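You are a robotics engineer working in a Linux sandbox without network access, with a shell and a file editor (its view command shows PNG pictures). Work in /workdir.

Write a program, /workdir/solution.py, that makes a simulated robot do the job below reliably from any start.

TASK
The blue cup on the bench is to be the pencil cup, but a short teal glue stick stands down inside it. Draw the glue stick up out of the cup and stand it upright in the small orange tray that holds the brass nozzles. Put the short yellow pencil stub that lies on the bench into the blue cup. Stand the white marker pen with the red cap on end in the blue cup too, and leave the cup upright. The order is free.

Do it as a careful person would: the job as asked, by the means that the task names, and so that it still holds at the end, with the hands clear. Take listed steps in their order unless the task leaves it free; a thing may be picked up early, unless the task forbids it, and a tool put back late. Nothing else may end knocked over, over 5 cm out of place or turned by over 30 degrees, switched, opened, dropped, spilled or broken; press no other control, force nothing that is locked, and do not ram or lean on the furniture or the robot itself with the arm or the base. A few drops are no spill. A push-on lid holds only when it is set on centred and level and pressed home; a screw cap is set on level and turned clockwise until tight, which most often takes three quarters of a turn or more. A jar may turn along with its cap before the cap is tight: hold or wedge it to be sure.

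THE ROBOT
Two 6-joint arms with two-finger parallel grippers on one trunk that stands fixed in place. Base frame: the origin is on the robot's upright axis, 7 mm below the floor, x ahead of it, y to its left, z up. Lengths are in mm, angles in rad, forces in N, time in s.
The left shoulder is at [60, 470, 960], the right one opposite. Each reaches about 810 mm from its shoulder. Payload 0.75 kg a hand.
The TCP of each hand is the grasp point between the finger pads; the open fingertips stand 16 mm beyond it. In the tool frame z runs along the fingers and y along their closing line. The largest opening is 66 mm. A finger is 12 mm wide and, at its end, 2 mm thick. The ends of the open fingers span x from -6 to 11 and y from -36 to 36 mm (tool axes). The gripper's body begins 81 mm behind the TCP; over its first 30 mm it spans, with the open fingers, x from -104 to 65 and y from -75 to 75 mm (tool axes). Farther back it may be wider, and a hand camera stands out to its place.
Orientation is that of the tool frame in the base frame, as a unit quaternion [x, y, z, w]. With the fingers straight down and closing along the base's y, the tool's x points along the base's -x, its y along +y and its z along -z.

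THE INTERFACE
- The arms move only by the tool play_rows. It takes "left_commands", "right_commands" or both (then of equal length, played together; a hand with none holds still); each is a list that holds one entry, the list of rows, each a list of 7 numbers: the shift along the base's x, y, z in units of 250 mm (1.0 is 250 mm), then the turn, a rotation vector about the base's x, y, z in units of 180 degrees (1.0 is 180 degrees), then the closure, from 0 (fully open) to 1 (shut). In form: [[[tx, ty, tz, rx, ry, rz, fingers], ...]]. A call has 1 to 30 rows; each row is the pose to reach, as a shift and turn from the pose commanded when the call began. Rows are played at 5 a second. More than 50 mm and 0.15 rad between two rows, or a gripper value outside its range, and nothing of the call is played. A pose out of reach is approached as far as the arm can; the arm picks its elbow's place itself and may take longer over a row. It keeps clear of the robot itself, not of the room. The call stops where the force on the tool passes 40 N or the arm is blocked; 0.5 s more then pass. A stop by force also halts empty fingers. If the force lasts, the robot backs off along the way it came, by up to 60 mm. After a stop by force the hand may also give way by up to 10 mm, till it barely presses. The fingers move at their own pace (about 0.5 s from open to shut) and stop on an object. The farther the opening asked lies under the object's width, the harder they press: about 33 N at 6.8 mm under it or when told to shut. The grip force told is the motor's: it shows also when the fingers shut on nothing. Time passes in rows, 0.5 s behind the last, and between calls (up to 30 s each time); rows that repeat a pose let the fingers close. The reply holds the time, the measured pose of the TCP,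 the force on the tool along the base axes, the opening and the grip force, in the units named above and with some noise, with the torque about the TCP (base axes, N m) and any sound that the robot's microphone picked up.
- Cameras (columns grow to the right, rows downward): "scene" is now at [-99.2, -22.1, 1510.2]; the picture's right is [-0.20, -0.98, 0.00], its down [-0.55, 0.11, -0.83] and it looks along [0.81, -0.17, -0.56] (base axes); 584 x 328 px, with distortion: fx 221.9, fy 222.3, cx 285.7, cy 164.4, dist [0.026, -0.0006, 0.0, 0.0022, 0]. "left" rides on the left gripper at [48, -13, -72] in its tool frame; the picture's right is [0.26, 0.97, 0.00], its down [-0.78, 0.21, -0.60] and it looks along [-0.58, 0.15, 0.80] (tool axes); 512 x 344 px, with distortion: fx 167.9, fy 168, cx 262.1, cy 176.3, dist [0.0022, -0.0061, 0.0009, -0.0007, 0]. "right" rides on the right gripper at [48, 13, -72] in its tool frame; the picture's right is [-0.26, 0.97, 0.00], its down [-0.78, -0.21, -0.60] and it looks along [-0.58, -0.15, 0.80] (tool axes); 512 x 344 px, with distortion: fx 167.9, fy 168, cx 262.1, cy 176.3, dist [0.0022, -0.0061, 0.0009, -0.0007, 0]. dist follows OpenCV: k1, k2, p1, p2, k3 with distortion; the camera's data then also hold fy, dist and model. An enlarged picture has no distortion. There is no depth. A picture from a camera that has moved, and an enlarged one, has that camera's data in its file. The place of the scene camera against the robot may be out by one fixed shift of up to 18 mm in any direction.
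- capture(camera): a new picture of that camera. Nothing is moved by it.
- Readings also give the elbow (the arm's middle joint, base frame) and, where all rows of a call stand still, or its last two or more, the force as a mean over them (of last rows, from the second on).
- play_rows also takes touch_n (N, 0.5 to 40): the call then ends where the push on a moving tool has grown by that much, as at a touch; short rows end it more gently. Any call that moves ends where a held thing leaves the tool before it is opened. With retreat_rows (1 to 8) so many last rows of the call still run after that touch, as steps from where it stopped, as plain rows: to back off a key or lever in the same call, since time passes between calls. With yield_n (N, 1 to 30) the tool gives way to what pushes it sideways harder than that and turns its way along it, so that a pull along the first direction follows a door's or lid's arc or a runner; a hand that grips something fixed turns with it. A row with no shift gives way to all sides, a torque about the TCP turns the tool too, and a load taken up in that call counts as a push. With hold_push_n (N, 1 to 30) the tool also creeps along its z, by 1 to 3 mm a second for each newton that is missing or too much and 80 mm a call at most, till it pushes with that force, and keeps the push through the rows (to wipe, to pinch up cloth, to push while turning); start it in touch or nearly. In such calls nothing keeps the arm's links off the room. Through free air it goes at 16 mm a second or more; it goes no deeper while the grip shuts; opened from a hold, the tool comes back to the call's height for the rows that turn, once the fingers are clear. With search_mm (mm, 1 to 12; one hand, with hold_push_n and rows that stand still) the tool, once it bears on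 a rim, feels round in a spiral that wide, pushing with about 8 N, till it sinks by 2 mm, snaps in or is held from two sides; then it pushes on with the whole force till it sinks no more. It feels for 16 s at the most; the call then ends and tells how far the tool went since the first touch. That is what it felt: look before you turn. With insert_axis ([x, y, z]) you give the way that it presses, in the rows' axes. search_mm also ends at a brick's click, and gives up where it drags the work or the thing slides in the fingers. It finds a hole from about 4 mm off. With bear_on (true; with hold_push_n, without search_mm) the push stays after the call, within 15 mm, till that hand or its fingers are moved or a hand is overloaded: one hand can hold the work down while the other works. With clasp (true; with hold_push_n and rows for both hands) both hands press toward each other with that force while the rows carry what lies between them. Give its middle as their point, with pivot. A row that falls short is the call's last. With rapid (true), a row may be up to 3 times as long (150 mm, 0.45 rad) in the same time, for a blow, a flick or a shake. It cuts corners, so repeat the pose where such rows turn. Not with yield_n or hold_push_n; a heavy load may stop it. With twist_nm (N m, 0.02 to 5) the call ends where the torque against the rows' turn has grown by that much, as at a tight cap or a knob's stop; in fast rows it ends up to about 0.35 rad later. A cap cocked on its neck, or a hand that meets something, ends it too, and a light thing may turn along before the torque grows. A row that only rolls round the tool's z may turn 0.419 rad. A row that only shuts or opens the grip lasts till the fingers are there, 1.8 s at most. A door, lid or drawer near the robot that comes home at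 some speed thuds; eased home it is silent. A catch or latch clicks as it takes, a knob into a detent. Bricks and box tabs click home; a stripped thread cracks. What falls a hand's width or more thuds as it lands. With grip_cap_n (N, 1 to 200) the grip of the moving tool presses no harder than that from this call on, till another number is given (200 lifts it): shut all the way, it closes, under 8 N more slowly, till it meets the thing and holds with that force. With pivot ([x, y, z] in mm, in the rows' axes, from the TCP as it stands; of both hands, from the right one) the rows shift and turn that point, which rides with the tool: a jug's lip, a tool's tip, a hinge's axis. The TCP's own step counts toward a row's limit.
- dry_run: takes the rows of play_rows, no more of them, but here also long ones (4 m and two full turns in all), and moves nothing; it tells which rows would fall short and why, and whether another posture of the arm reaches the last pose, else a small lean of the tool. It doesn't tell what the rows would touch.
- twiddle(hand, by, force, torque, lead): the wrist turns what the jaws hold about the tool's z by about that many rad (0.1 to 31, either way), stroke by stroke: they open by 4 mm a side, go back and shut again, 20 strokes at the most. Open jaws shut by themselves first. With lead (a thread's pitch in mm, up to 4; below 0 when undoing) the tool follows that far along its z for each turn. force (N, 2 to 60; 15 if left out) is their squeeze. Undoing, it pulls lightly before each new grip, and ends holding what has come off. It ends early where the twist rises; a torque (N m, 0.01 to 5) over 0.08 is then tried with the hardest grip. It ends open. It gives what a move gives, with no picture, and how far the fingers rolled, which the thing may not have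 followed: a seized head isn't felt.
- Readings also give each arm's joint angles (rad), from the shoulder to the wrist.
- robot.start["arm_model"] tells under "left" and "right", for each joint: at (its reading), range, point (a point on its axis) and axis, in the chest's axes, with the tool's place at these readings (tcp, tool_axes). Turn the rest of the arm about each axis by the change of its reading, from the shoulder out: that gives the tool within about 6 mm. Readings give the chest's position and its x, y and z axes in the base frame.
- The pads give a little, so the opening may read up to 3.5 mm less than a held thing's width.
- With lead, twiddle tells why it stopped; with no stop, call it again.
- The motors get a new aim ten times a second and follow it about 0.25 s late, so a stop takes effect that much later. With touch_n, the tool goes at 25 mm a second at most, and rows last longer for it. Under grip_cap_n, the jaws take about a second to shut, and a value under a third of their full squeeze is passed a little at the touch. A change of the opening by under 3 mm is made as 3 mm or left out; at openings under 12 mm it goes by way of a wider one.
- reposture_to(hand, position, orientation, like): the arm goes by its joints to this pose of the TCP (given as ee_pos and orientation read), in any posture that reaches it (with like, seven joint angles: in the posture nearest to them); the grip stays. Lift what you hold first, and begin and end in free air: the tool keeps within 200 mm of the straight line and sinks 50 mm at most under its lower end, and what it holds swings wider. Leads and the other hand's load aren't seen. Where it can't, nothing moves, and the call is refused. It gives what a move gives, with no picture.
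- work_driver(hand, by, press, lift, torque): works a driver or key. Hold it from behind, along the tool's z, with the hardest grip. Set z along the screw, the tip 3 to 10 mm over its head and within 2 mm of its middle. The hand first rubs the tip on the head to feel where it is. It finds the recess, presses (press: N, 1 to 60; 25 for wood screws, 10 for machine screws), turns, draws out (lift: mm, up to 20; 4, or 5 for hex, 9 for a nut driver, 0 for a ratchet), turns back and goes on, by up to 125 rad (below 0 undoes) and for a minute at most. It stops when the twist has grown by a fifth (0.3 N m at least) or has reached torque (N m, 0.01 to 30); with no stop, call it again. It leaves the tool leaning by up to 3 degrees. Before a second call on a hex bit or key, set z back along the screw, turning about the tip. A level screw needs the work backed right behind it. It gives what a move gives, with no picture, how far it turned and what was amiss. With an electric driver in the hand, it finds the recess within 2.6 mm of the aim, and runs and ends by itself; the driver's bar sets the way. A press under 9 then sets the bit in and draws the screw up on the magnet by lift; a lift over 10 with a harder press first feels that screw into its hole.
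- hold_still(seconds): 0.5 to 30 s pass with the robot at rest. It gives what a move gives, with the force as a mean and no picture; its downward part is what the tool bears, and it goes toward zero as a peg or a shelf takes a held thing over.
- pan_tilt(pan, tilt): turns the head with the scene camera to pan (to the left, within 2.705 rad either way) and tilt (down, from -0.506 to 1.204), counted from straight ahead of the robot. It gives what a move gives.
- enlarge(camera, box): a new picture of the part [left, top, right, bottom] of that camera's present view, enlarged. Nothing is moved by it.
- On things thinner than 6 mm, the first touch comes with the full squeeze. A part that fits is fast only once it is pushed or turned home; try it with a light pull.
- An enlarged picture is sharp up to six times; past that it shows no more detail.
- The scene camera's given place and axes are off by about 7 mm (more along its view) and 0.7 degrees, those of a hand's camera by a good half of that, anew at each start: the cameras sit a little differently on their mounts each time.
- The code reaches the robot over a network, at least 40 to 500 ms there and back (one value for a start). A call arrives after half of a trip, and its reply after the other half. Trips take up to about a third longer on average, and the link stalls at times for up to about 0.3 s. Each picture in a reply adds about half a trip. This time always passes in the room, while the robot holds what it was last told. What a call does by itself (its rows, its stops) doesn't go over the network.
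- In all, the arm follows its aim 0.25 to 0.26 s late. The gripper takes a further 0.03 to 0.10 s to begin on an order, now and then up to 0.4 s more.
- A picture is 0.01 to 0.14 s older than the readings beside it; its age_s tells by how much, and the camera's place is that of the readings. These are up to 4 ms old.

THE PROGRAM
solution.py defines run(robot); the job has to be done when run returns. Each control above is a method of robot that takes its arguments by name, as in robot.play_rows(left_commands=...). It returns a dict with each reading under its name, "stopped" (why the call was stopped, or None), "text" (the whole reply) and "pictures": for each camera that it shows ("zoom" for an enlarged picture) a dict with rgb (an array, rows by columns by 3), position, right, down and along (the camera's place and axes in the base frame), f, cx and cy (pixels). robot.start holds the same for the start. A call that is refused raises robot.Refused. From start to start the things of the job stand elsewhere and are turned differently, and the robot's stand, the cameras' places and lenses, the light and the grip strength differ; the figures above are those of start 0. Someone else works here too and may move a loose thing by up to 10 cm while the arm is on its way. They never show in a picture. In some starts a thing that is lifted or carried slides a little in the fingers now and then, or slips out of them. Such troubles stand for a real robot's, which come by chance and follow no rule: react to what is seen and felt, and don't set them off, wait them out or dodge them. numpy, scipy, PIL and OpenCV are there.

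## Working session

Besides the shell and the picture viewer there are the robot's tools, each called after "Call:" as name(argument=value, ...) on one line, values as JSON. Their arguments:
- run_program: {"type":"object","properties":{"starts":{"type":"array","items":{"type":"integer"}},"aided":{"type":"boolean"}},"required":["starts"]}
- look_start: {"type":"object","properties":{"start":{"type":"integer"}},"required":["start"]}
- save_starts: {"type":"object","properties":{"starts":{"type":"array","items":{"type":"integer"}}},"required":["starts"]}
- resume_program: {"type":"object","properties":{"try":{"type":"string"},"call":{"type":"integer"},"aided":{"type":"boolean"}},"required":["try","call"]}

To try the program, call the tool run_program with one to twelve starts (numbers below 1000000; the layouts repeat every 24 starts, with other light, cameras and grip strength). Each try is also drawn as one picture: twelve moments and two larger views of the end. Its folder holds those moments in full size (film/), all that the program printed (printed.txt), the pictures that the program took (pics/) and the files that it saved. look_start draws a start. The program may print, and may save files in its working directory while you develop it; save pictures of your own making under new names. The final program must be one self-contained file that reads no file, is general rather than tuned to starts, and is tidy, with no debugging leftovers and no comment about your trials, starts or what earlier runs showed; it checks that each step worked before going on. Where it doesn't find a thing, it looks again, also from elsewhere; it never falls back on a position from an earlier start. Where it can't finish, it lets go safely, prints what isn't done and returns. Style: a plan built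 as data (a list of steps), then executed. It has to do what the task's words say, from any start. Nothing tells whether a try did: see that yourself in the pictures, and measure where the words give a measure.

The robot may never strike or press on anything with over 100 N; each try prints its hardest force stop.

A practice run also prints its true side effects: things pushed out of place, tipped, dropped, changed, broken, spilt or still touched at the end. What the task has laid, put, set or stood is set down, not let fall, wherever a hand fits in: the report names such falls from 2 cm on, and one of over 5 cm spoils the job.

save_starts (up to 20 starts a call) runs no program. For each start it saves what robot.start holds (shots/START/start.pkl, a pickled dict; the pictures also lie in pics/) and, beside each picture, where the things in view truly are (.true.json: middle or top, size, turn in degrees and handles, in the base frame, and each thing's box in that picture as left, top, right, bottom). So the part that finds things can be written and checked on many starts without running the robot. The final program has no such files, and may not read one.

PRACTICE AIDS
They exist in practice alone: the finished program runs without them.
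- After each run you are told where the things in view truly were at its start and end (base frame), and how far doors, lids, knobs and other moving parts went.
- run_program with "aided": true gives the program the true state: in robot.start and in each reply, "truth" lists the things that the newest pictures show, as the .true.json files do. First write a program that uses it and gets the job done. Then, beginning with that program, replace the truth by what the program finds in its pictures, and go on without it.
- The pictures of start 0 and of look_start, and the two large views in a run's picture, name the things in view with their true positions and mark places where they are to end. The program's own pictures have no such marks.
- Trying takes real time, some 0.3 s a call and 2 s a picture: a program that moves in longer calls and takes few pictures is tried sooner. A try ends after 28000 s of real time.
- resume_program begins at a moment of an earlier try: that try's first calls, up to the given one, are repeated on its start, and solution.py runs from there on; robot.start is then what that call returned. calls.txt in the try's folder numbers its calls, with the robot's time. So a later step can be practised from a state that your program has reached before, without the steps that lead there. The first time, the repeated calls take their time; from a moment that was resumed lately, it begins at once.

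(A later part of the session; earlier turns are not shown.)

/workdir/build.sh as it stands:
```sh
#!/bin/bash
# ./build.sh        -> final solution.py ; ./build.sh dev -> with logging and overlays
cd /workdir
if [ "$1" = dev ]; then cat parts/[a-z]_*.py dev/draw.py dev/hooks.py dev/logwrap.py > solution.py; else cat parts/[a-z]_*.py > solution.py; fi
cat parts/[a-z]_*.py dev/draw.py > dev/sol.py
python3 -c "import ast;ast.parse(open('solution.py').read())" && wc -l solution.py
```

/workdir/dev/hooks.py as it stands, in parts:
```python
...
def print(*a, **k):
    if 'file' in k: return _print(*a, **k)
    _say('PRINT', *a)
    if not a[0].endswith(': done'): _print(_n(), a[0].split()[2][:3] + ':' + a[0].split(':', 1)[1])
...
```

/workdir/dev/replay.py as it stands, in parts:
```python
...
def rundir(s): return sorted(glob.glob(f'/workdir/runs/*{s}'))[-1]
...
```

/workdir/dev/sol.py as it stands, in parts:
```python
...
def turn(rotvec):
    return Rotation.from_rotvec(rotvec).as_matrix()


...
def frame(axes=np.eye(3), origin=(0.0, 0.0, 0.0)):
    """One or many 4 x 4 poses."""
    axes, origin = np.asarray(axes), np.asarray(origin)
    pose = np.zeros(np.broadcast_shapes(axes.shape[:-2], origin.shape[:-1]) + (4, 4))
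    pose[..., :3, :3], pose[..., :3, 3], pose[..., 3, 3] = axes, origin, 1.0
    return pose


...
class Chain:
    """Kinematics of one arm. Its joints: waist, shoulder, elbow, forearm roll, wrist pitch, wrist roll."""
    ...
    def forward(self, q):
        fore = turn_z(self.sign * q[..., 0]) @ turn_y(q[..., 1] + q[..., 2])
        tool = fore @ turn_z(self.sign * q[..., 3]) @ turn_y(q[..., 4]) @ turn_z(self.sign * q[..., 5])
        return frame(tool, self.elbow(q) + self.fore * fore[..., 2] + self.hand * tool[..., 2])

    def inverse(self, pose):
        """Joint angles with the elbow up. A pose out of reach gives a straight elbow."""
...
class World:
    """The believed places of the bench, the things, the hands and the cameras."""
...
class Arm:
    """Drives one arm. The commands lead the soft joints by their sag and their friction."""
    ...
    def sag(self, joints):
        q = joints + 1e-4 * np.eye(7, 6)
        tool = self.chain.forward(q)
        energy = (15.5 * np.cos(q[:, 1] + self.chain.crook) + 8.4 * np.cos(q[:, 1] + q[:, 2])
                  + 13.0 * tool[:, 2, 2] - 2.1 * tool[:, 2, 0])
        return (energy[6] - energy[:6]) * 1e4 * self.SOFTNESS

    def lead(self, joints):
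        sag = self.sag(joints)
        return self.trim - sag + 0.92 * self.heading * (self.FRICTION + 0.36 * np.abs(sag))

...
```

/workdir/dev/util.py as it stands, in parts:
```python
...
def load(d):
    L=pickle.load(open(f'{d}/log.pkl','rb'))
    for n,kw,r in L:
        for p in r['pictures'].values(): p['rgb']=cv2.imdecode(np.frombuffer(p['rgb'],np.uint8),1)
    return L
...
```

```bash
cd /workdir && cat parts/c_vision.py parts/d_world.py
```

```text
# ---------------------------------------------------------------------------------------------------- pictures

def sample(image, pixels):
    """An image's values at an n x m grid of pixel places."""
    pixels = pixels.astype(np.float32)
    return cv2.remap(image, pixels[..., 0], pixels[..., 1], cv2.INTER_LINEAR, borderMode=cv2.BORDER_REPLICATE)


def ramp(value, zero, one):
    return np.clip((value - zero) / (one - zero), 0, 1)


@dataclass
class Outline:
    """Points along the silhouette of a body."""
    points: np.ndarray     # in the body's frame
    pixels: np.ndarray
    normals: np.ndarray    # outward, in the picture
    scales: np.ndarray     # pixels a millimetre
    colours: np.ndarray    # the name of the colour that lies inside

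    def __len__(self):
        return len(self.points)

    def only(self, keep):
        return Outline(self.points[keep], self.pixels[keep], self.normals[keep], self.scales[keep], self.colours[keep])


class Lens:
    """The pinhole model of a picture."""

    def __init__(self, picture):
        self.focal = np.array([picture["f"], picture.get("fy", picture["f"])])
        self.centre = np.array([picture["cx"], picture["cy"]]) - 0.5
        self.size = np.array(picture["rgb"].shape[1::-1])
        axes = np.array([picture["right"], picture["down"], picture["along"]]).T
        self.told_pose = frame(Rotation.from_matrix(axes).as_matrix(), picture["position"])

    def project(self, points):
        return points[..., :2] / np.maximum(points[..., 2:], 1.0) * self.focal + self.centre

    def ray(self, pixel):
        return np.append((pixel - self.centre) / self.focal, 1.0)

    def contains(self, pixels):
        return ((pixels > 4) & (pixels < self.size - 5)).all(axis=-1)

    def cover(self, bodies, margin):
        """A mask of the convex bodies, given by their points in the camera's frame."""
        mask = np.zeros(self.size[::-1], np.uint8)
        for points in bodies:
            points = points[points[:, 2] > 12]
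            if len(points) > 2:
                corners = cv2.convexHull(np.clip(self.project(points), -2e4, 2e4).astype(np.int32))
                cv2.fillConvexPoly(mask, corners, 1)
                cv2.polylines(mask, [corners], True, 1, int(2 * margin) + 1)
        return mask

    def outline(self, pose, thing, count=60):
        """The silhouette of a convex thing whose pose in the camera's frame is given."""
        pixels = self.project(apply(pose, thing.hull))
        first = cv2.convexHull(pixels.astype(np.float32), returnPoints=False)[:, 0]
        second = np.roll(first, -1)
        sides = pixels[second] - pixels[first]
        ends = np.cumsum(norm(sides))
        marks = (np.arange(count) + 0.5) * ends[-1] / count
        side = np.searchsorted(ends, marks)
        back = ((ends[side] - marks) / norm(sides[side]))[:, None]
        points = thing.hull[first[side]] * back + thing.hull[second[side]] * (1 - back)
        seen = apply(pose, points)
        line = Outline(points, self.project(seen), unit(sides[side, ::-1] * [1, -1]),
                       self.focal[0] / np.maximum(seen[:, 2], 1.0), thing.colours(points[:, 2]))
        return line.only(self.contains(line.pixels) & (seen[:, 2] > 25))


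class View(Lens):
    """A picture without distortion. Its colours are judged against the bench's wood, which takes the light out."""

    def __init__(self, camera, picture):
        super().__init__(picture)
        self.camera = camera
        self.rgb = np.ascontiguousarray(picture["rgb"], np.uint8)
        if picture.get("dist") is not None:
            matrix = np.array([[self.focal[0], 0, self.centre[0]], [0, self.focal[1], self.centre[1]], [0, 0, 1]])
            self.rgb = cv2.undistort(self.rgb, matrix, np.array(picture["dist"], float))
        self.robot = self.vessel_edges = self.contrast = self.maps = None

    def develop(self, robot, things):
        """Work out the colour maps, given masks of where the robot and the known things are."""
        image = cv2.GaussianBlur(self.rgb.astype(np.float32), (0, 0), 0.9)
        hue, saturation, value = cv2.split(cv2.cvtColor(image, cv2.COLOR_RGB2HSV))
        wooden = (hue > 15) & (hue < 65) & (saturation > 0.2) & (saturation < 0.7) & (value > 45) & (value < 250)
        wooden &= (robot | things) == 0
        if wooden.sum() < 300:
            wooden = value >= np.median(value)
        wood = np.median(image[wooden & (value >= np.median(value[wooden]))], axis=0)
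        relative = np.log((image + 5) / (wood + 5))
        light = relative[..., 1]
        warm, cool = relative[..., 0] - light, relative[..., 2] - light
        maps = dict(blue=(0.55 * ramp(warm, -0.05, -0.18) + 0.45 * ramp(warm, -0.25, -0.5)) * ramp(cool, -0.15, 0.0),
                    orange=ramp(warm, 0.12, 0.34) * ramp(cool, 0.4, 0.2),
                    yellow=(ramp(cool + 3 * warm, -0.12, -0.45) * ramp(cool - warm, 0.2, 0.05)
                            * (0.45 * ramp(light, -2.2, -1.6) + 0.55 * ramp(light, -1.1, -0.6))),
                    red=ramp(warm, 0.2, 0.5) * ramp(cool, -0.35, -0.1),
                    white=(ramp(cool - np.minimum(warm, 0), 0.06, 0.2) * ramp(np.abs(warm + 0.1), 0.5, 0.3)
                           * ramp(light, -1.9, -1.3)),
                    green=ramp(warm + np.abs(cool), -0.05, -0.2) * ramp(cool, 0.45, 0.3) * ramp(light, 0.2, -0.05),
                    brass=-(warm + cool))
        self.robot, self.wood = robot, wood
        self.maps = {name: likeness.astype(np.float32) for name, likeness in maps.items()}
        tint = (image - 0.8 * (image @ unit(wood))[..., None] * unit(wood)) * (200 / norm(wood))
        self.contrast = np.dstack([tint, 14 * relative[..., 0]])

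    def open_at(self, pixels):
        return self.contains(pixels) & (sample(self.robot, pixels[:, None])[:, 0] == 0)

    def like(self, line, pixels):
        """How well an n x m grid of pixels has the colours of an outline's n points."""
        values = np.zeros(pixels.shape[:2], np.float32)
        for colour in np.unique(line.colours):
            rows = line.colours == colour
            values[rows] = sample(self.maps[colour], pixels[rows])
        return values

    def best_slide(self, thing, line, reach):
        """The slide within reach that best puts an outline round its colours, and its score up to 1."""
        depth = np.maximum(np.clip(0.45 * thing.half_x, 2, 4) * line.scales, 1.2)[:, None]
        steps = int(min(reach / np.median(depth) * 2, 14))
        slides = np.array(list(product(range(-steps, steps + 1), repeat=2))) * reach / max(steps, 1)
        sides = [(line.pixels + way * depth * line.normals)[:, None] + slides for way in (-1, 1)]
        inner, outer = (self.like(line, side) for side in sides)
        step = norm(sample(self.contrast, sides[0]) - sample(self.contrast, sides[1]))
        scores = inner - outer + 0.6 * np.minimum(inner, outer) * ramp(step, 4, 16)
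        if isinstance(thing, Rod):
            scores *= sample(self.vessel_edges, line.pixels[:, None] + slides) == 0
        scores = scores.mean(axis=0)
        best = np.argmax(scores - 0.08 * (norm(slides) / max(reach, 1)) ** 2)
        return slides[best], scores[best]

    def edges(self, line, reach):
        """Where an outline's colours end along its normals: the pixels, and which of them were found."""
        offsets = np.arange(-np.ceil(reach) - 3, np.ceil(reach) + 3.25, 0.5)
        grid = line.pixels[:, None] + offsets[:, None] * line.normals[:, None]
        contrast, like = sample(self.contrast, grid), self.like(line, grid)
        offsets = offsets[6:-6]
        step = norm(contrast[:, 8:-4] - contrast[:, 4:-8]) + 12 * (like[:, 4:-8] - like[:, 8:-4])
        inner = np.maximum(like[:, :-12], like[:, 3:-9])
        ending = np.maximum(ramp(inner - like[:, 12:], 0.08, 0.45), 0.3 * inner)
        score = (step * ending * np.exp(-0.5 * (offsets / reach) ** 2))[:, 1:-1]
        score *= (step[:, 1:-1] >= step[:, :-2]) & (step[:, 1:-1] > step[:, 2:])
        rows, peak = np.arange(len(line)), score.argmax(axis=1) + 1
        before, top, after = (step[rows, peak + k] for k in (-1, 0, 1))
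        offset = offsets[peak] + np.clip(0.25 * (before - after) / np.minimum(before - 2 * top + after, -1e-6), -1, 1)
        return line.pixels + offset[:, None] * line.normals, score.max(axis=1) > 2.0


# --------------------------------------------------------------------------------------------- what is believed

SCENE_ERROR = (12, 12, 14, 0.01, 0.01, 0.008)
MOUNT_ERROR = (0.7, 0.7, 1.2, 0.004, 0.004, 0.004)    # what is left once the fingers have been seen
JOINT_ERROR = (0.02, 0.01, 0.012, 0.05, 0.04, 0.045)
ROOT_ERROR = (5, 4, 4)
FLEX_ERROR = np.array([1.8, 1.8, 1.8, 0.006, 0.006, 0.006])    # the part that changes with the posture
RESTING = np.array([15, 15, 0.2, 0.003, 0.003, 0.2])
STANDING = np.array([3, 3, 0.5, 0.015, 0.015, 0.01])
LEANING = np.array([3, 3, 1.5, 0.08, 0.08, 0.3])
CREEP = np.array([0.5, 0.5, 0, 0, 0, 0.006])
GRIPPED = np.array([3, 0.8, 3, 0.025, 0.08, 0.025])
SLIDING = np.array([3, 0.3, 3, 0.012, 0.06, 0.012])


class Belief:
    """A Gaussian over named blocks of small corrections."""

    def __init__(self):
        self.slots, self.mean, self.cov = {}, np.zeros(0), np.zeros((0, 0))

    def reset(self, name, spread):
        if name not in self.slots:
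            self.slots[name] = len(self.mean) + np.arange(len(spread))
            self.mean, self.cov = np.pad(self.mean, (0, len(spread))), np.pad(self.cov, (0, len(spread)))
        self.loosen(name, spread, keep=0.0)

    def loosen(self, name, spread, keep=1.0):
        slot = self.slots[name]
        self.mean[slot] *= keep
        self.cov[slot] *= keep
        self.cov[:, slot] *= keep
        self.cov[slot, slot] += np.square(spread)

    def tie(self, name, function):
        """Let the first entries of a block err along with a function of the whole state."""
        mixing = np.eye(len(self.mean))
        slopes = (np.array([function(self.mean + nudge) for nudge in 1e-5 * mixing]) - function(self.mean)).T * 1e5
        mixing[self.slots[name][:len(slopes)]] += slopes
        self.cov = mixing @ self.cov @ mixing.T

    def of(self, name, mean=None):
        return (self.mean if mean is None else mean)[self.slots[name]]


@dataclass
class Berth:
    """Where a thing is: pose = parent @ shift(anchor) @ correction @ rest."""
    parent: object    # "bench", a vessel, or the side of the hand that holds it
    anchor: np.ndarray
    rest: np.ndarray
    clutter: np.ndarray    # points, in its own frame, where small parts were seen in it


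@dataclass
class Fit:
    mean: np.ndarray
    cov: np.ndarray
    strain: float    # how unlikely the change is, as a squared Mahalanobis distance
    shown: dict      # for each thing, the share of its outline that should show
    matched: dict    # ... and the share of that which was found

    def shows(self, thing):
        return self.shown.get(thing, 0) > 0.15

    def confirms(self, thing):
        return self.shows(thing) and self.matched[thing] > 0.55

    def refutes(self, thing):
        return self.shown.get(thing, 0) > 0.25 and self.matched[thing] < 0.4

    def merit(self):
        return sum(self.shown[thing] * self.matched[thing] for thing in self.shown) - self.strain / 100


class World:
    """The believed places of the bench, the things, the hands and the cameras."""

    def __init__(self, start):
        self.chains = {side: Chain(start, side) for side in SIDES}
        self.joints, self.openings, self.berths = {}, {}, {}
        self.read(start)
        self.joints_at_look = dict(self.joints)
        self.mounts = {side: inv(self.chains[side].forward(self.joints[side])) @ Lens(start["pictures"][side]).told_pose
                       for side in SIDES}
        self.level = None    # the bench's height, once it is known
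        self.press = None    # the middle of the tall green press, once it is known
        self.belief = Belief()
        self.belief.reset("scene", SCENE_ERROR)
        self.belief.reset("bench", [30])
        for side in SIDES:
            for name, spread in dict(mount=MOUNT_ERROR, joints=JOINT_ERROR, root=ROOT_ERROR, flex=FLEX_ERROR).items():
                self.belief.reset((side, name), spread)

    def read(self, reply):
        for side in SIDES:
            pose = frame(Rotation.from_quat(reply[side + "_orientation"]).as_matrix(), reply[side + "_ee_pos"])
            self.joints[side] = self.chains[side].inverse(pose)
            self.openings[side] = reply[side + "_grip_width"]

    def bench(self, mean=None):
        return (self.level or 0.0) + self.belief.of("bench", mean)[0]

    def snapshot(self):
        return dict(self.berths), deepcopy(self.belief)

    def restore(self, snapshot):
        self.berths, self.belief = snapshot

    def tool(self, side, joints=None, mean=None):
        """Where the tool truly is when the joints read so."""
        root, offsets, flex = (self.belief.of((side, name), mean) for name in ("root", "joints", "flex"))
        joints = self.joints[side] if joints is None else joints
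        return shift(root) @ self.chains[side].forward(joints + offsets) @ twist(flex)

    def joints_for(self, side, pose):
        """What the joints have to read for the tool to be truly there."""
        root, offsets, flex = (self.belief.of((side, name)) for name in ("root", "joints", "flex"))
        return self.chains[side].inverse(shift(-root) @ pose @ inv(twist(flex))) - offsets

    def eye(self, camera, lens, mean=None):
        if camera == "scene":
            return lens.told_pose @ twist(self.belief.of("scene", mean))
        return self.tool(camera, mean=mean) @ self.mounts[camera] @ twist(self.belief.of((camera, "mount"), mean))

    def parent_pose(self, parent, mean=None):
        if parent in VESSELS:
            return self.pose(parent, mean)
        return self.tool(parent, mean=mean) if parent in SIDES else shift(self.bench(mean) * UP)

    def put(self, thing, pose, spread, source, side=None, pivot=0.0):
        """Believe a thing to be at a pose, and its turn to be unsure about the point at the height pivot.

        source gives, for a state, the frame against which the pose is known; the thing shares that frame's error.
        """
        parent = side or self.ground_under(thing, pose)
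        local = inv(self.parent_pose(parent)) @ pose
        anchor = local[:3, 3] + pivot * local[:3, 2]
        self.berths[thing] = Berth(parent, anchor, shift(-anchor) @ local, np.zeros((0, 3)))
        self.belief.reset(thing.name, spread)
        known = inv(source(mean=None)) @ pose
        self.belief.tie(thing.name, lambda mean: (inv(self.parent_pose(parent, mean)) @ source(mean=mean) @ known)[:2, 3])

    def grasped(self, rod, side):
        """The closing fingers have centred a rod between them and turned it square to their closing line."""
        tool = self.tool(side)
        local = inv(tool) @ self.pose(rod)
        pivot = (TIP - local[:3, 3]) @ local[:3, 2]
        middle = (local[:3, 3] + pivot * local[:3, 2]) * [1, 0, 1]
        along, across = unit(local[:3, 2] * [1, 0, 1]), np.array([0, np.copysign(1, local[1, 1]), 0])
        axes = np.stack([np.cross(across, along), across, along], axis=1)
        self.put(rod, tool @ frame(axes, middle - pivot * along), GRIPPED, partial(self.tool, side), side, pivot)

    def contents(self, vessel):
        return [thing for thing, berth in self.berths.items() if berth.parent is vessel]

    def forget(self, thing):
        """Drop a thing, and what is in it, from the belief."""
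        for other in (*self.contents(thing), thing):
            self.berths.pop(other, None)

    def doubt(self):
        """Give up some certainty about the arms and the head, so that a wrong belief can mend."""
        self.belief.loosen("scene", 0.15 * np.array(SCENE_ERROR))
        self.belief.loosen("bench", [2])
        for side in SIDES:
            self.belief.loosen((side, "joints"), 0.5 * np.array(JOINT_ERROR), keep=0.87)

    def pose(self, thing, mean=None):
        berth = self.berths[thing]
        correction = twist(self.belief.of(thing.name, mean))
        return self.parent_pose(berth.parent, mean) @ shift(berth.anchor) @ correction @ berth.rest

    def held_by(self, side):
        return next((thing for thing, berth in self.berths.items() if berth.parent == side), None)

    def vessel_of(self, thing):
        parent = self.berths[thing].parent
        return parent if parent in VESSELS else None

    def ground_under(self, thing, pose):
        """The vessel in which a thing's lower end is at a pose, or else the bench."""
        for vessel in VESSELS:
            if vessel in self.berths and thing not in VESSELS:
                low = min(thing.spine(inv(self.pose(vessel)) @ pose), key=lambda end: end[2])
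                if vessel.room(low) > 0 and low[2] < vessel.length - 5:
                    return vessel
        return "bench"

    def within_reach(self, point):
        return any(150 < norm(point - chain.shoulder) < 850 for chain in self.chains.values())

    def distance(self, points, but=(), mean=None):
        """How far points are from the nearest known thing."""
        flat = points.reshape(-1, 3)
        gaps = [thing.distance(apply(inv(self.pose(thing, mean)), flat)) for thing in self.berths if thing not in but]
        return np.min(gaps + [np.full(len(flat), 1e3)], axis=0).reshape(points.shape[:-1])

    def robot_parts(self, side):
        """The convex parts of a hand and its forearm, in the base frame."""
        tool, chain = self.tool(side), self.chains[side]
        cube = block(*[(-24, 24)] * 3)
        forearm = np.concatenate([cube + chain.elbow(self.joints[side]), cube + tool[:3, 3] - chain.hand * tool[:3, 2]])
        return [forearm] + [apply(tool, part) for part in hand_parts(side, self.openings[side])]

    def view(self, camera, picture):
        """Make a picture ready for use, and allow for what may have changed since the last one."""
        view = View(camera, picture)
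        if camera in SIDES:
            self.joints[camera] = self.chains[camera].inverse(view.told_pose @ inv(self.mounts[camera]))
        for side in SIDES:
            moved = norm(self.joints[side] - self.joints_at_look[side])
            if moved > 0.008:
                keep = 0.96 * np.exp(-moved)
                self.belief.loosen((side, "flex"), FLEX_ERROR * np.sqrt(1 - keep ** 2), keep)
                self.joints_at_look[side] = self.joints[side]
                for thing, berth in self.berths.items():
                    self.belief.loosen(thing.name, SLIDING if berth.parent == side else CREEP)
        to_camera = inv(self.eye(camera, view))
        parts = [part for side in SIDES for part in self.robot_parts(side)[-4 * (side == camera):]]
        margin = view.focal[0] * (0.007 if camera == "scene" else 0.025)
        bodies = {thing: apply(to_camera @ self.pose(thing), thing.hull) for thing in self.berths}
        view.develop(view.cover([apply(to_camera, part) for part in parts], margin), view.cover(bodies.values(), margin))
        vessels = view.cover([bodies[vessel] for vessel in VESSELS if vessel in bodies], 0)
        view.vessel_edges = cv2.morphologyEx(vessels, cv2.MORPH_GRADIENT, np.ones((11, 11), np.uint8))
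        return view

    def in_sight(self, view, points, but=(), mean=None):
        """Which points (base frame) the picture shows, past the robot and the things."""
        eye = self.eye(view.camera, view, mean)
        local = apply(inv(eye), points)
        rays = points[:, None] + unit(eye[:3, 3] - points)[:, None] * np.arange(1.5, 170, 3.0)[:, None]
        ahead = norm(rays - points[:, None]) < norm(local)[:, None]
        blocked = ((self.distance(rays, but, mean) < 0.5) & ahead).any(axis=1)
        return view.open_at(view.project(local)) & (local[:, 2] > 25) & ~blocked

    def fit(self, view, things):
        """The belief that best explains the outlines of these things in a picture. Nothing is changed by it."""
        queue = [Track(self, view, thing) for thing in sorted(things, key=lambda thing: -thing.half_y)]
        prior, mean, cov, tracks = inv(self.belief.cov), self.belief.mean, self.belief.cov, []

        def improve(looseness):
            information, pull = prior.copy(), prior @ (self.belief.mean - mean)
            for track in tracks:
                slopes, misses, weights = track.measure(mean, looseness)
                information[np.ix_(track.slot, track.slot)] += slopes.T @ (slopes * weights[:, None])
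                pull[track.slot] += slopes.T @ (misses * weights)
            return mean + np.linalg.solve(information, pull), inv(information)

        for newcomer in queue:
            if newcomer.begin(mean, cov):
                tracks.append(newcomer)
                for looseness in (5.0, 3.5):
                    mean, cov = improve(looseness)
        for looseness in (2.2, 1.5, 1.0, 1.0):
            mean, cov = improve(looseness)
        change = mean - self.belief.mean
        return Fit(mean, (cov + cov.T) / 2, change @ prior @ change,
                   {track.thing: track.shown for track in tracks}, {track.thing: track.matched for track in tracks})

    def accept(self, fit):
        self.belief.mean, self.belief.cov = fit.mean, fit.cov

    def observe(self, view):
        """Learn from a picture. Things that aren't where they should be are left out of it."""
        things = list(self.berths)
        first = fit = self.fit(view, things)
        things = [thing for thing in things if thing in fit.shown]
        while things and (fit.strain > 45 or any(fit.matched[thing] < 0.5 for thing in things)):
            trials = [(self.fit(view, [other for other in things if other is not thing]), thing) for thing in things]
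            fit, odd = max(trials, key=lambda trial: trial[0].merit())
            things.remove(odd)
        self.accept(fit)
        for thing in first.shown:
            if thing not in fit.shown:
                fit.shown[thing], fit.matched[thing] = first.shown[thing], 0.0
        return fit


class Track:
    """One outline that is being fitted in one picture."""
    COUNT = 60

    def __init__(self, world, view, thing):
        self.world, self.view, self.thing = world, view, thing
        blocks = [thing.name, (world.vessel_of(thing) or thing).name, "bench", "scene"]
        blocks += [(side, name) for side in SIDES if side in (view.camera, world.berths[thing].parent)
                   for name in ("mount", "joints", "root", "flex")]
        self.slot = np.unique(np.concatenate([world.belief.slots[name] for name in blocks]))
        self.rates, self.slide = None, np.zeros(2)
        self.shown = self.matched = 0.0

    def pose(self, mean):
        """The thing's pose in the camera's frame."""
        return inv(self.world.eye(self.view.camera, self.view, mean)) @ self.world.pose(self.thing, mean)

    def outline(self, mean):
        """The part of its outline that should show."""
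        line = self.view.outline(self.pose(mean), self.thing, self.COUNT)
        if not len(line):
            return line
        points = apply(self.world.pose(self.thing, mean), line.points)
        return line.only(self.world.in_sight(self.view, points, [self.thing], mean))

    def slopes(self, line, mean):
        """How the outline's points move along their normals with each unknown."""
        points = apply(self.pose(mean), line.points)
        moves = (self.view.project(points + 1e-4 * apply(self.rates, line.points)) - self.view.project(points)) * 1e4
        return (moves * line.normals).sum(axis=-1).T

    def begin(self, mean, cov):
        """Find roughly where the outline lies; False if too little of it is in view."""
        line = self.outline(mean)
        if len(line) < 6 or np.median(line.scales) * self.thing.half_y < 2.5:
            return False
        self.rates = (np.array([self.pose(mean + nudge) for nudge in 1e-5 * np.eye(len(mean))[self.slot]])
                      - self.pose(mean)) * 1e5
        slopes = self.slopes(line, mean)
        spread = np.sqrt(np.einsum("ij,jk,ik->i", slopes, cov[np.ix_(self.slot, self.slot)], slopes).max())
        self.slide = self.view.best_slide(self.thing, line, 3 * spread)[0]
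        return True

    def measure(self, mean, looseness):
        """Slopes, misses and weights of the edges that are found near the outline."""
        line = self.outline(mean)
        self.shown, self.matched = len(line) / self.COUNT, 0.0
        if not len(line):
            return np.zeros((0, len(self.slot))), np.zeros(0), np.zeros(0)
        noise = 0.45 + 0.35 * line.scales
        expected, line.pixels = line.pixels, line.pixels + self.slide
        hits, found = self.view.edges(line, 1 + 2.2 * looseness * np.median(noise))
        found &= self.view.open_at(hits)
        oddness = ((hits - line.pixels) * line.normals).sum(axis=1) / (noise * looseness)
        self.slide = np.zeros(2)
        self.matched = np.mean(found & (np.abs(oddness) < 2))
        weights = 0.2 * found / noise ** 2 / (1 + oddness ** 2)
        return self.slopes(line, mean), ((hits - expected) * line.normals).sum(axis=1), weights
```

```bash
cd /workdir && cat parts/f_eyes.py; cat dev/hooks.py dev/replay.py dev/logwrap.py
```

```text
# ----------------------------------------------------------------------------------------------------- finding

def poses_in(vessel, rod):
    """Ways in which a rod may rest in a vessel, in the vessel's frame: upright, or tipped against the wall."""
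    feet = disc(60, 5) + vessel.floor * UP
    feet = shift(feet[vessel.room(feet) > rod.half_x])
    leans = np.arange(0, 1.5, 0.04)
    tipped = (feet[::2, None] @ spins(20)).reshape(-1, 1, 4, 4) @ frame(turn_y(leans), np.outer(np.sin(leans), rod.half_x * UP))
    touching = vessel.distance(rod.spine(tipped, 16)[:, :, 1:]).min(axis=-1) < rod.half_x
    return feet, tipped[np.arange(len(tipped)), touching.argmax(axis=1)]


class Eyes:
    """Takes the pictures and finds the things in them."""

    def __init__(self, robot, world):
        self.robot, self.world = robot, world
        self.lenses = {camera: Lens(picture) for camera, picture in robot.start["pictures"].items()}

    def wide(self, camera):
        picture = self.robot.capture(camera=camera)["pictures"][camera]
        self.lenses[camera] = Lens(picture)
        return self.world.view(camera, picture)

    def close(self, camera, points):
        """A picture that is enlarged round some points."""
        lens = self.lenses[camera]
        shares = np.clip(lens.project(apply(inv(self.world.eye(camera, lens)), points)) / lens.size, 0, 1)
        width = min(np.ptp(shares, axis=0).max() + (0.1 if camera == "scene" else 0.3), 0.95)
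        corner = np.clip((shares.min(axis=0) + shares.max(axis=0) - width) / 2, 0, 1 - width)
        box = (np.array([corner, corner + width]) * lens.size).astype(int).ravel().tolist()
        return self.world.view(camera, self.robot.enlarge(camera=camera, box=box)["pictures"]["zoom"])

    def close_on(self, camera, *things):
        points = [apply(self.world.pose(thing), thing.hull) for thing in things]
        if camera in SIDES:
            points.append(apply(self.world.tool(camera), TIP[None]))
        return self.close(camera, np.concatenate(points))

    def support(self, view, thing, pose, reach=0.0):
        """How much of a thing's outline a picture bears out near a pose, and the slide in pixels for that."""
        line = view.outline(inv(self.world.eye(view.camera, view)) @ pose, thing, 40)
        if len(line):
            line = line.only(self.world.in_sight(view, apply(pose, line.points), [thing]))
        if len(line) < 5:
            return 0.0, np.zeros(2)
        slide, score = view.best_slide(thing, line, reach * np.median(line.scales))
        return (score - 0.15) * len(line) / 40, slide

    def on_bench(self, view, thing, levels):
        """The best (score, pose) for each patch of the thing's colour, best first."""
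        eye = self.world.eye(view.camera, view)
        (start, _), (end, colour) = ((0, None), *thing.bands)[-2:]
        mask = (view.maps[colour] > 0.6) & (view.robot == 0)
        _, _, stats, centres = cv2.connectedComponentsWithStats(mask.astype(np.uint8))

        def resting(pixel, level, posture):
            middle = apply(posture, (start + end) / 2 * UP[None])[0]
            ray = eye[:3, :3] @ view.ray(pixel)
            depth = (level + middle[2] - eye[2, 3]) / min(ray[2], -1e-3)
            return shift(eye[:3, 3] + depth * ray - middle) @ posture, depth

        found = []
        for area, centre in zip(stats[1:, cv2.CC_STAT_AREA], centres[1:]):
            trials = []
            for level, posture in product(levels, thing.postures()) if area > 5 else ():
                pose, depth = resting(centre, level, posture)
                size = area * (depth / view.focal[0]) ** 2 / (2 * thing.half_y * max(end - start, 2 * thing.half_x))
                if 0.12 < size < 3 and self.world.within_reach(pose[:3, 3]):
                    score, slide = self.support(view, thing, pose, reach=16)
                    trials.append((score, resting(centre + slide, level, posture)[0]))
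            found += sorted(trials, key=lambda trial: -trial[0])[:1]
        return sorted(found, key=lambda trial: -trial[0])

    def best_of(self, views, thing, poses):
        return max(poses, key=lambda pose: sum(self.support(view, thing, pose)[0] for view in views))

    def adopt(self, views, thing, pose, spread=RESTING, source=None, side=None, pivot=None):
        """Believe a thing to be near a pose if one of the pictures bears that out well and none speaks against it."""
        world, before = self.world, self.world.snapshot()
        source = source or partial(world.eye, views[0].camera, views[0])
        world.forget(thing)
        world.put(thing, pose, spread, source, side, thing.length / 2 if pivot is None else pivot)
        proven = refuted = False
        for view in views:
            fit = world.fit(view, [thing])
            refuted |= fit.refutes(thing) or fit.strain > 25
            if fit.confirms(thing):
                proven |= thing in VESSELS or fit.matched[thing] > 0.72
                world.accept(fit)
        if refuted or not proven:
            world.restore(before)
        return proven and not refuted

    def gauge_mount(self, side, shots):
        """Find how a hand's camera sits on its mount from the dark fingertips in some (picture, opening) pairs."""
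        to_camera, scores = inv(self.world.mounts[side]), 0
        slides = np.array(list(product(*[np.arange(-7, 7.1, 0.5)] * 2, np.arange(-16, 16.1, 1))))
        for (picture, opening), sign in product(shots, (-1, 1)):
            view = View(side, picture)
            shade = np.sqrt(cv2.GaussianBlur(view.rgb.mean(axis=2, dtype=np.float32), (0, 0), 0.7))
            line = view.outline(to_camera, Thing("finger", finger_wedge(sign, opening), ((16, "black"),)), 120)
            line = line.only(line.points[:, 2] > -12)
            pixels = view.project(apply(to_camera, line.points)[:, None] - slides)
            inner, outer = (sample(shade, pixels + way * line.normals[:, None]) for way in (-1, 1))
            scores = scores + np.sqrt(np.maximum(outer - inner, 0)).mean(axis=0)
        self.world.belief.mean[self.world.belief.slots[side, "mount"][:3]] = slides[np.argmax(scores)]

    def spot_press(self):
        """The widest green patch on the bench is the foot of the press."""
        world, view = self.world, self.wide("scene")
        eye = world.eye("scene", view)
        known = view.cover([apply(inv(eye) @ world.pose(thing), thing.hull) for thing in world.berths], 2)
        widths = cv2.distanceTransform(((view.maps["green"] > 0.5) & (known == 0)).astype(np.uint8), cv2.DIST_L2, 5)
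        if widths.max() > 4:
            ray = eye[:3, :3] @ view.ray(np.median(np.argwhere(widths > 0.85 * widths.max()), axis=0)[::-1])
            world.press = eye[:3, 3] + ray * (world.bench() + 10 - eye[2, 3]) / ray[2]

    def gauge_bench(self):
        """Find the cup with the head's camera; its size in the picture tells the height of the bench."""
        world = self.world
        levels = world.chains["left"].shoulder[2] + np.arange(-330, 90, 30)
        for _, rough in self.on_bench(self.wide("scene"), CUP, levels)[:4]:
            view = self.close("scene", apply(rough, CUP.hull))
            for score, pose in self.on_bench(view, CUP, np.arange(levels[0], levels[-1], 10))[:1]:
                world.level = pose[2, 3]
                if score > 0.35 and self.adopt([view], CUP, pose):
                    return True
                world.level = None
        return False

    def seek_on_bench(self, camera, thing):
        world, levels = self.world, [self.world.bench()]
        known = [world.pose(other)[:3, 3] for other, berth in world.berths.items() if berth.parent == "bench"]
        for around in known[:1] * (camera == "scene") + [None]:
            survey = self.wide(camera) if around is None else self.close(camera, around + disc(330, 110))
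            for score, rough in self.on_bench(survey, thing, levels)[:3]:
                if score > 0.25:
                    view = self.close(camera, apply(rough, thing.hull))
                    if any(score > 0.42 and self.adopt([view], thing, pose)
                           for score, pose in self.on_bench(view, thing, levels)[:1]):
                        return True
        return False

    def seek_in(self, views, rod, vessel):
        place = partial(self.world.pose, vessel)
        return any(self.adopt(views, rod, self.best_of(views, rod, place() @ poses), spread, place)
                   for poses, spread in zip(poses_in(vessel, rod), (STANDING, LEANING)))

    def seek_in_vessels(self, camera, rod):
        for vessel in VESSELS:
            if vessel in self.world.berths:
                view = self.close(camera, apply(self.world.pose(vessel), lathe([(50, 0), (50, rod.length)], 8)))
                if self.world.observe(view).confirms(vessel) and self.seek_in([view], rod, vessel):
                    return True
        return False

    def seek(self, camera, thing):
        """Look for a thing where it should be, then on the bench and in the vessels."""
        world, searches = self.world, [self.seek_on_bench] + [self.seek_in_vessels] * (thing not in VESSELS)
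        if world.level is None:
            return self.gauge_bench() and self.seek(camera, thing)
        if thing in world.berths:
            view = self.close_on(camera, thing)
            if world.observe(view).confirms(thing):
                if thing is TRAY:
                    self.note_nozzles(view)
                return True
            if world.vessel_of(thing):
                searches.reverse()
        world.forget(thing)
        return any(search(camera, thing) for search in searches)

    def seek_in_hand(self, views, rod, side):
        """Find a held rod that has slid or turned between the fingers."""
        tool = self.world.tool(side)
        slips = [twist(np.array([x, 0, z, 0, angle, 0])) for x, z, angle in
                 product(np.arange(-15, 16, 5), np.arange(-15, 16, 5), np.arange(-0.7, 0.71, 0.1))]
        pose = self.best_of(views, rod, tool @ slips @ inv(tool) @ self.world.pose(rod))
        return self.adopt(views, rod, pose, GRIPPED, partial(self.world.tool, side), side, (inv(pose) @ tool)[2, 3])

    def note_nozzles(self, view):
        """Mark where brass shows on the tray's floor."""
        world, berth = self.world, self.world.berths[TRAY]
        cells = disc(60, 1.5) + (TRAY.floor + 5) * UP
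        cells = cells[TRAY.room(cells) > 3]
        points = apply(world.pose(TRAY), cells)
        eye = world.eye(view.camera, view)
        rays = unit(cells - apply(inv(world.pose(TRAY)), eye[None, :3, 3]))
        seen = world.in_sight(view, points) & (TRAY.room(cells - 5 * rays / rays[:, 2:]) > 3)
        if seen.sum() > 400:
            brass = sample(view.maps["brass"], view.project(apply(inv(eye), points[seen]))[:, None])[:, 0]
            berth.clutter = np.concatenate([berth.clutter, cells[seen][brass > np.median(brass) + 0.33]])

    def watch(self, side, *things, arrived=False):
        """Look with the head and with a hand. Trouble if one of the things is not where it was.

        What the head can't vouch for after a journey may have been shifted meanwhile.
        """
        world, views = self.world, [self.close_on("scene", *things)]
        overview = world.observe(views[0])
        if arrived:
            target = world.vessel_of(things[0]) or things[0]
            if not overview.confirms(target):
                world.belief.loosen(target.name, RESTING)
        views.insert(0, self.wide(side) if arrived else self.close_on(side, *things))
        fit = world.observe(views[0])
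        for thing in things:
            if fit.confirms(thing) or not fit.refutes(thing) and (overview.confirms(thing) or not (
                    arrived or fit.shows(thing) or overview.refutes(thing))):
                continue
            vessel = world.vessel_of(thing)
            if not (thing is world.held_by(side) and self.seek_in_hand(views, thing, side)
                    or vessel and fit.confirms(vessel) and self.seek_in(views, thing, vessel)):
                raise Trouble(f"the {thing.name} is not where it was")
        if TRAY in things:
            self.note_nozzles(views[0])
        return views


import os as _os, time as _t
exec_t0 = _t.process_time()
_dbg = open('dbg.txt', 'w'); _os.makedirs('ov', exist_ok=True)
np.set_printoptions(precision=1, suppress=True, linewidth=200)
def _n(): return len(globals().get('_LOG', [])) - 1
def _say(*a): print(f'[{_n()}]', *a, file=_dbg, flush=True)
_print = print
def print(*a, **k):
    if 'file' in k: return _print(*a, **k)
    _say('PRINT', *a)
    if not a[0].endswith(': done'): _print(_n(), a[0].split()[2][:3] + ':' + a[0].split(':', 1)[1])
def _ft(f): return f'strain {f.strain:.0f} ' + ' '.join(f'{t.name[:3]} {f.shown[t]:.2f}/{f.matched[t]:.2f}' for t in f.shown)
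def _save(w, v, text):
    cv2.imwrite(f'ov/{_n():03d}_{v.camera}.jpg', overlay(w, v, 2, f'{_n()} ' + text)[..., ::-1], [cv2.IMWRITE_JPEG_QUALITY, 85])
def _wrap(cls, name, after):
    old = getattr(cls, name)
    def f(self, *a, **k):
        r = old(self, *a, **k); after(self, r, *a, **k); return r
    setattr(cls, name, f)
def _obs(w, f, v, *a, **k): _say('obs', v.camera, _ft(f), f'bench {w.bench():.1f}'); _save(w, v, _ft(f))
_wrap(World, 'observe', _obs)
_STATES = {}
_view = World.view
def _view2(w, *a):
    _STATES[_n()] = deepcopy(dict(joints=w.joints,openings=w.openings,joints_at_look=w.joints_at_look,level=w.level,belief=vars(w.belief),berths={t.name:dict(vars(b),parent=getattr(b.parent,'name',b.parent)) for t,b in w.berths.items()},press=w.press))
    return _view(w, *a)
World.view = _view2
def _fit(w, f, *a, **k): w._last = f
_wrap(World, 'fit', _fit)
def _adopt(e, ok, v, t, pose, *a, **k):
    _say('adopt', t.name, ok, _ft(e.world._last), (e.world.pose(t) if ok else pose)[:3, 3], f'tilt {np.degrees(tilt_of(e.world.pose(t) if ok else pose)):.0f}'); _save(e.world, v[0], f'adopt {t.name} {ok}')
_wrap(Eyes, 'adopt', _adopt)
_wrap(Arm, 'grip', lambda a, r, o: _say('grip', a.side, round(o, 1), '->', a.opening))
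_wrap(Arm, 'resume_after', lambda a, r, why: _say('STOP', why))
_wrap(Arm, 'line', lambda a, r, *p, **k: _say(' line', a.side, a.tool[:3, 3], 'miss', a.tool[:3, 3] - p[-1][:3, 3]))
_wrap(Arm, 'travel', lambda a, r, q: _say(' travel', a.side, a.tool[:3, 3], np.round(q, 2).tolist()))
_wrap(Eyes, 'spot_press', lambda e, r: _say('press', e.world.press))
_wrap(Eyes, 'gauge_mount', lambda e, r, s, _: _say('mount', s, e.world.belief.of((s, 'mount'))[:3]))
_bg = best_grasp
def best_grasp(*a, **k):
    g = _bg(*a, **k); _say('GRASP', a[2].name, g.arm.side, round(g.cost, 1), g.opening, 'slant', round(np.degrees(np.arcsin(-g.hold[2, 2])))); return g
"""states(run) -> {call: state}; world_at(state) -> World of the current dev/sol.py"""
import sys, os, glob, pickle, copy, types, io, contextlib
sys.path.insert(0,'/workdir/dev')
from util import *
def rundir(s): return sorted(glob.glob(f'/workdir/runs/*{s}'))[-1]
class Done(BaseException): pass
class Replay:
    class Refused(Exception): pass
    def __init__(s,L): s.L=L; s.i=0; s.start=L[0][2]
    def __getattr__(s,name):
        def f(**kw):
            s.i+=1
            if s.i>=len(s.L) or s.L[s.i][0]!=name: raise Done()
            if 'refused' in s.L[s.i][2]: raise s.Refused(s.L[s.i][2]['refused'])
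            return s.L[s.i][2]
        return f
def pack(w):
    return copy.deepcopy(dict(joints=w.joints,openings=w.openings,joints_at_look=w.joints_at_look,level=w.level,belief=vars(w.belief),berths={t.name:dict(vars(b),parent=getattr(b.parent,'name',b.parent)) for t,b in w.berths.items()},press=w.press))
def states(d):
    if os.path.exists(d+'/states.pkl'): return pickle.load(open(d+'/states.pkl','rb'))
    src=open(d+'/solution.py').read(); src=src[:src.index('def overlay(')]
    m=types.ModuleType('old'); sys.modules['old']=m; exec(src,m.__dict__)
    R=Replay(load(d)); S={}; old=m.World.view
    def view(w,*a): S[R.i]=pack(w); return old(w,*a)
    m.World.view=view
    try:
        with contextlib.redirect_stdout(io.StringIO()): m.run(R)
    except Done: pass
    pickle.dump(S,open(d+'/states.pkl','wb')); return S
def world_at(L,S,n):
    import sol
    w=sol.World(L[0][2]); s=copy.deepcopy(S[n])
    for k in ('joints','openings','joints_at_look','level','press'): setattr(w,k,s[k])
    vars(w.belief).update(s['belief'])
    T={t.name:t for t in (sol.CUP,sol.TRAY,sol.GLUE,sol.PENCIL,sol.MARKER)}
    w.berths={T[k]:sol.Berth(**dict(b,parent=T.get(b['parent'],b['parent']))) for k,b in s['berths'].items()}
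    return w,w.view(L[n][1]['camera'],list(L[n][2]['pictures'].values())[0])


import pickle as _pickle, time as _time, traceback as _tb
class _Logged:
    def __init__(self, robot):
        self._r = robot; self.start = robot.start; self.Refused = robot.Refused
        self.log = [('start', {}, self._pack(robot.start))]
    def _pack(self, r):
        r = dict(r); r['pictures'] = {k: dict(p, rgb=cv2.imencode('.png', p['rgb'])[1].tobytes()) for k, p in r.get('pictures', {}).items()}
        return r
    def __getattr__(self, name):
        def f(**kw):
            try:
                r = getattr(self._r, name)(**kw)
            except self._r.Refused as e:
                self.log.append((name, kw, {'refused': str(e), 'pictures': {}})); raise
            self.log.append((name, kw, self._pack(r)))
            return r
        return f
_run = run
def run(robot):
    w = _Logged(robot)
    globals()['_LOG'] = w.log
    try:
        _run(w)
    finally:
        _pickle.dump(w.log, open('log.pkl', 'wb')); _pickle.dump(_STATES, open('states.pkl', 'wb'))
```

```bash
cd /workdir && ./build.sh dev; cat dev/util.py; cat dev/d.sh; ls runs | tail -30; python3 - <<'E'
import sys; sys.path.insert(0,'dev')
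from replay import *
L=load(rundir('013_start10'))
for i in range(144,156):
    n,k,r=L[i]
    print(i,n,r.get('stopped'), r.get('right_ee_pos'), r.get('right_grip_width'))
    if n=='play_rows':
        rows=np.array(list(k.values())[0][0]); print('   last row',(rows[-1,:3]*250).round(1), len(rows))
print(L[148][2]['text'])
E
```

```text
1633 solution.py
import pickle, numpy as np, cv2
def load(d):
    L=pickle.load(open(f'{d}/log.pkl','rb'))
    for n,kw,r in L:
        for p in r['pictures'].values(): p['rgb']=cv2.imdecode(np.frombuffer(p['rgb'],np.uint8),1)
    return L
def sheet(ims,cols,out='/tmp/a.png',scale=1):
    ims=[cv2.resize(i,None,fx=scale,fy=scale,interpolation=cv2.INTER_AREA if scale<1 else cv2.INTER_CUBIC) if scale!=1 else i for i in ims]
    ims=[np.dstack([i]*3) if i.ndim==2 else i for i in ims]
    h=max(i.shape[0] for i in ims);w=max(i.shape[1] for i in ims)
    W=np.zeros((h*((len(ims)+cols-1)//cols),w*cols,3),np.uint8)
    for k,i in enumerate(ims): W[h*(k//cols):h*(k//cols)+i.shape[0],w*(k%cols):w*(k%cols)+i.shape[1]]=i
    cv2.imwrite(out,W[...,::-1])
def truth(L):
    T={}
    for n,kw,r in L:
        for t in r.get('truth',[]):
            if ('size' in t or 'press' in t['name']) and 'centre' in t: T.setdefault(t['name'],t)
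    return T
import sys; sys.path.insert(0,'parts')
def joint_trace(L,h):
    from kin import Chain,frame,turn,Rotation
    ch=Chain(L[0][2],h)
    rd=lambda r:frame(Rotation.from_quat(r[h+'_orientation']).as_matrix(),r[h+'_ee_pos'])
    cmd=rd(L[0][2]); out=[]
    for n,kw,r in L:
        if n=='play_rows' and h+'_commands' in kw and 'refused' not in r:
            rows=np.array(kw[h+'_commands'][0])
            path=frame(turn(rows[:,3:6]*np.pi)@cmd[:3,:3],cmd[:3,3]+rows[:,:3]*250); cmd=path[-1]
            if r['stopped']: cmd=rd(r)
            out.append((ch.inverse(path),np.array(r[h+'_joint angles'])[[0,1,3,4,5,6]],r,kw))
    return ch,out
#!/bin/bash
# d.sh RUNSUFFIX from to
d=$(ls -d /workdir/runs/*$1 | tail -1)
awk -v a=$2 -v b=$3 '{n=substr($1,2)+0; if(n>=a&&n<=b) print}' $d/dbg.txt | sed 's/  */ /g' | cut -c1-${4:-130}
007_start38
007_start39
007_start40
007_start41
007_start42
007_start43
007_start44
007_start45
007_start46
007_start47
008_start4
009_start4
010_start4
011_start4
012_start0
012_start1
012_start2
012_start3
012_start5
012_start6
012_start7
012_start8
013_start0
013_start1
013_start10
013_start11
013_start12
013_start5
013_start6
013_start9
144 play_rows None [592.1, -158.1, 871.3] 40.0
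   last row [ 2.4  2.1 -7.2] 5
145 play_rows None [593.2, -157.2, 871.7] 40.0
   last row [0.5 0.1 2.9] 3
146 play_rows None [592.5, -155.8, 871.6] 15.6
   last row [0. 0. 0.] 3
147 play_rows None [591.8, -155.6, 889.5] 15.6
   last row [ 0.5  2.6 47.8] 6
148 play_rows stopped in row 6 (right hand): the held thing left the tool; the commanded pose is now the measured one [578.5, -133.5, 925.8] 0.0
   last row [-93.8  82.  157.3] 20
149 play_rows None [578.6, -133.5, 925.8] 7.9
   last row [0. 0. 0.] 3
150 play_rows None [568.7, -142.7, 1026.6] 7.9
   last row [-13.1 -12.  119. ] 11
151 play_rows None [352.5, -409.4, 1138.4] 7.9
   last row [-220.9 -267.3   85.5] 20
152 play_rows None [276.9, -446.1, 1141.4] 7.9
   last row [-73.3 -36.2   0.1] 6
153 enlarge None None None
154 enlarge None None None
155 enlarge None None None
t: 238.6
left_ee_pos: [276.0, 449.9, 1129.5]
left_orientation: [0.046, 0.998, -0.001, 0.042]
left_force: [0.8, -1.8, 0.6]
left_torque: [0.09, 0.09, 0.06]
left_grip_width: 20.8
left_grip_force: 0.0
left_joint angles: [0.096, -0.494, 0.0, 1.808, -0.002, 1.745, 0.002]
left_elbow: [-29.0, 479.0, 1252.0]
right_ee_pos: [578.5, -133.5, 925.8]
right_orientation: [0.841, 0.457, 0.283, -0.069]
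right_force: [-8.2, -5.2, -1.8]
right_torque: [0.16, -0.25, -0.04]
right_grip_width: 0.0
right_grip_force: 21.2
right_joint angles: [0.541, 0.604, 0.0, 1.241, 0.166, 0.721, 2.592]
right_elbow: [248.1, -357.0, 1173.2]
right joints allow a turn about the tool's z of: [0.349, -5.585]
chest position: [-0.1, -0.0, 960.0]
chest axes: [[1.0, 0.0, 0.0], [0.0, 1.0, 0.0], [0.0, 0.0, 1.0]]
head pan, tilt: [0.185, 0.913]
stopped in row 6 (right hand): the held thing left the tool; the commanded pose is now the measured one
```

```bash
cd /workdir && cat > /tmp/stops.py <<'E'
import sys,glob,pickle; sys.path.insert(0,'dev')
import numpy as np
from sol import *
np.set_printoptions(precision=1,suppress=True)
for d in sorted(glob.glob('runs/01[123]_*')):
    try: L=pickle.load(open(d+'/log.pkl','rb'))
    except Exception as e: continue
    for i,(n,k,r) in enumerate(L):
        if n=='play_rows' and r.get('stopped'):
            h='left' if 'left_commands' in k else 'right'
            w=World.__new__(World); ch=Chain(L[0][2],h)
            a=Arm.__new__(Arm); a.chain=ch; a.trim=np.zeros(6)
            rd=lambda r:frame(Rotation.from_quat(r[h+'_orientation']).as_matrix(),r[h+'_ee_pos'])
            cmd=rd(r); q0=ch.inverse(cmd)
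            print(d,i,r['stopped'][:150], 'sag',(ch.forward(q0-a.sag(q0))-cmd)[:3,3])
            cnt=0; prev=cmd; a.heading=np.zeros(6)
            for n2,k2,r2 in L[i+1:]:
                if n2=='play_rows' and h+'_commands' in k2 and 'refused' not in r2:
                    if r2['stopped']: break
                    rows=np.array(k2[h+'_commands'][0])
                    path=frame(turn(rows[:,3:6]*np.pi)@cmd[:3,:3],cmd[:3,3]+rows[:,:3]*250)
                    qs=ch.inverse(np.concatenate([[cmd],path])); cmd=path[-1]
                    for dq in np.diff(qs,axis=0): a.heading=np.where(np.abs(dq)>1e-3,np.sign(dq),a.heading)
                    if np.abs(rows[-1,:3]).max()*250>30:
                        q=ch.inverse(rd(r2)); print('    offset',(ch.forward(q+a.lead(q))-cmd)[:3,3]); cnt+=1
                        if cnt>3: break
E
python3 /tmp/stops.py 2>&1 | head -70
```

```text
runs/012_start0 166 stopped in row 1 (left hand): the force on the tool passed its limit at 40 N (the readings are from after the stop); the commanded pose is now the mea sag [ 3.1 -2.9 13.3]
    offset [ 2.7 -4.4  9.1]
    offset [ 2.9 -2.8 10.9]
    offset [ 3.8 -2.7 11.5]
    offset [ 3.1 -2.4 11.3]
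runs/012_start5 39 stopped in row 6 (left hand): the arm was blocked (hand on something outside); the commanded pose is now the measured one sag [-0.4 -0.7  6.1]
    offset [3.9 1.2 5.3]
    offset [ 3.9 -0.1  4.4]
    offset [2.8 0.6 2.5]
    offset [36.8 57.4 54.7]
runs/012_start5 218 stopped in row 7 (left hand): the arm was blocked (upper arm on something outside); the commanded pose is now the measured one sag [ 0.3 -0.5  0.4]
    offset [ 1.6 -2.4  0.6]
    offset [ 0.7 -0.5  1.5]
    offset [ 0.2  0.1 -1.3]
    offset [39.2 63.9 57.8]
runs/013_start10 148 stopped in row 6 (right hand): the held thing left the tool; the commanded pose is now the measured one sag [ 2.4  1.4 18.5]
    offset [ 3.3  0.8 13. ]
    offset [ 3.6  1.5 14.9]
    offset [ 2.   1.7 14.7]
    offset [ 1.9  0.6 16.2]
runs/013_start9 163 stopped in row 4 (right hand): the force on the tool passed its limit at 40 N (the readings are from after the stop); the commanded pose is now the me sag [ 0.6  0.6 31.1]
    offset [ 2.   2.  18.8]
    offset [ 3.   0.3 20.5]
    offset [ 3.   2.6 17.6]
    offset [ 1.2  1.5 15.7]
```

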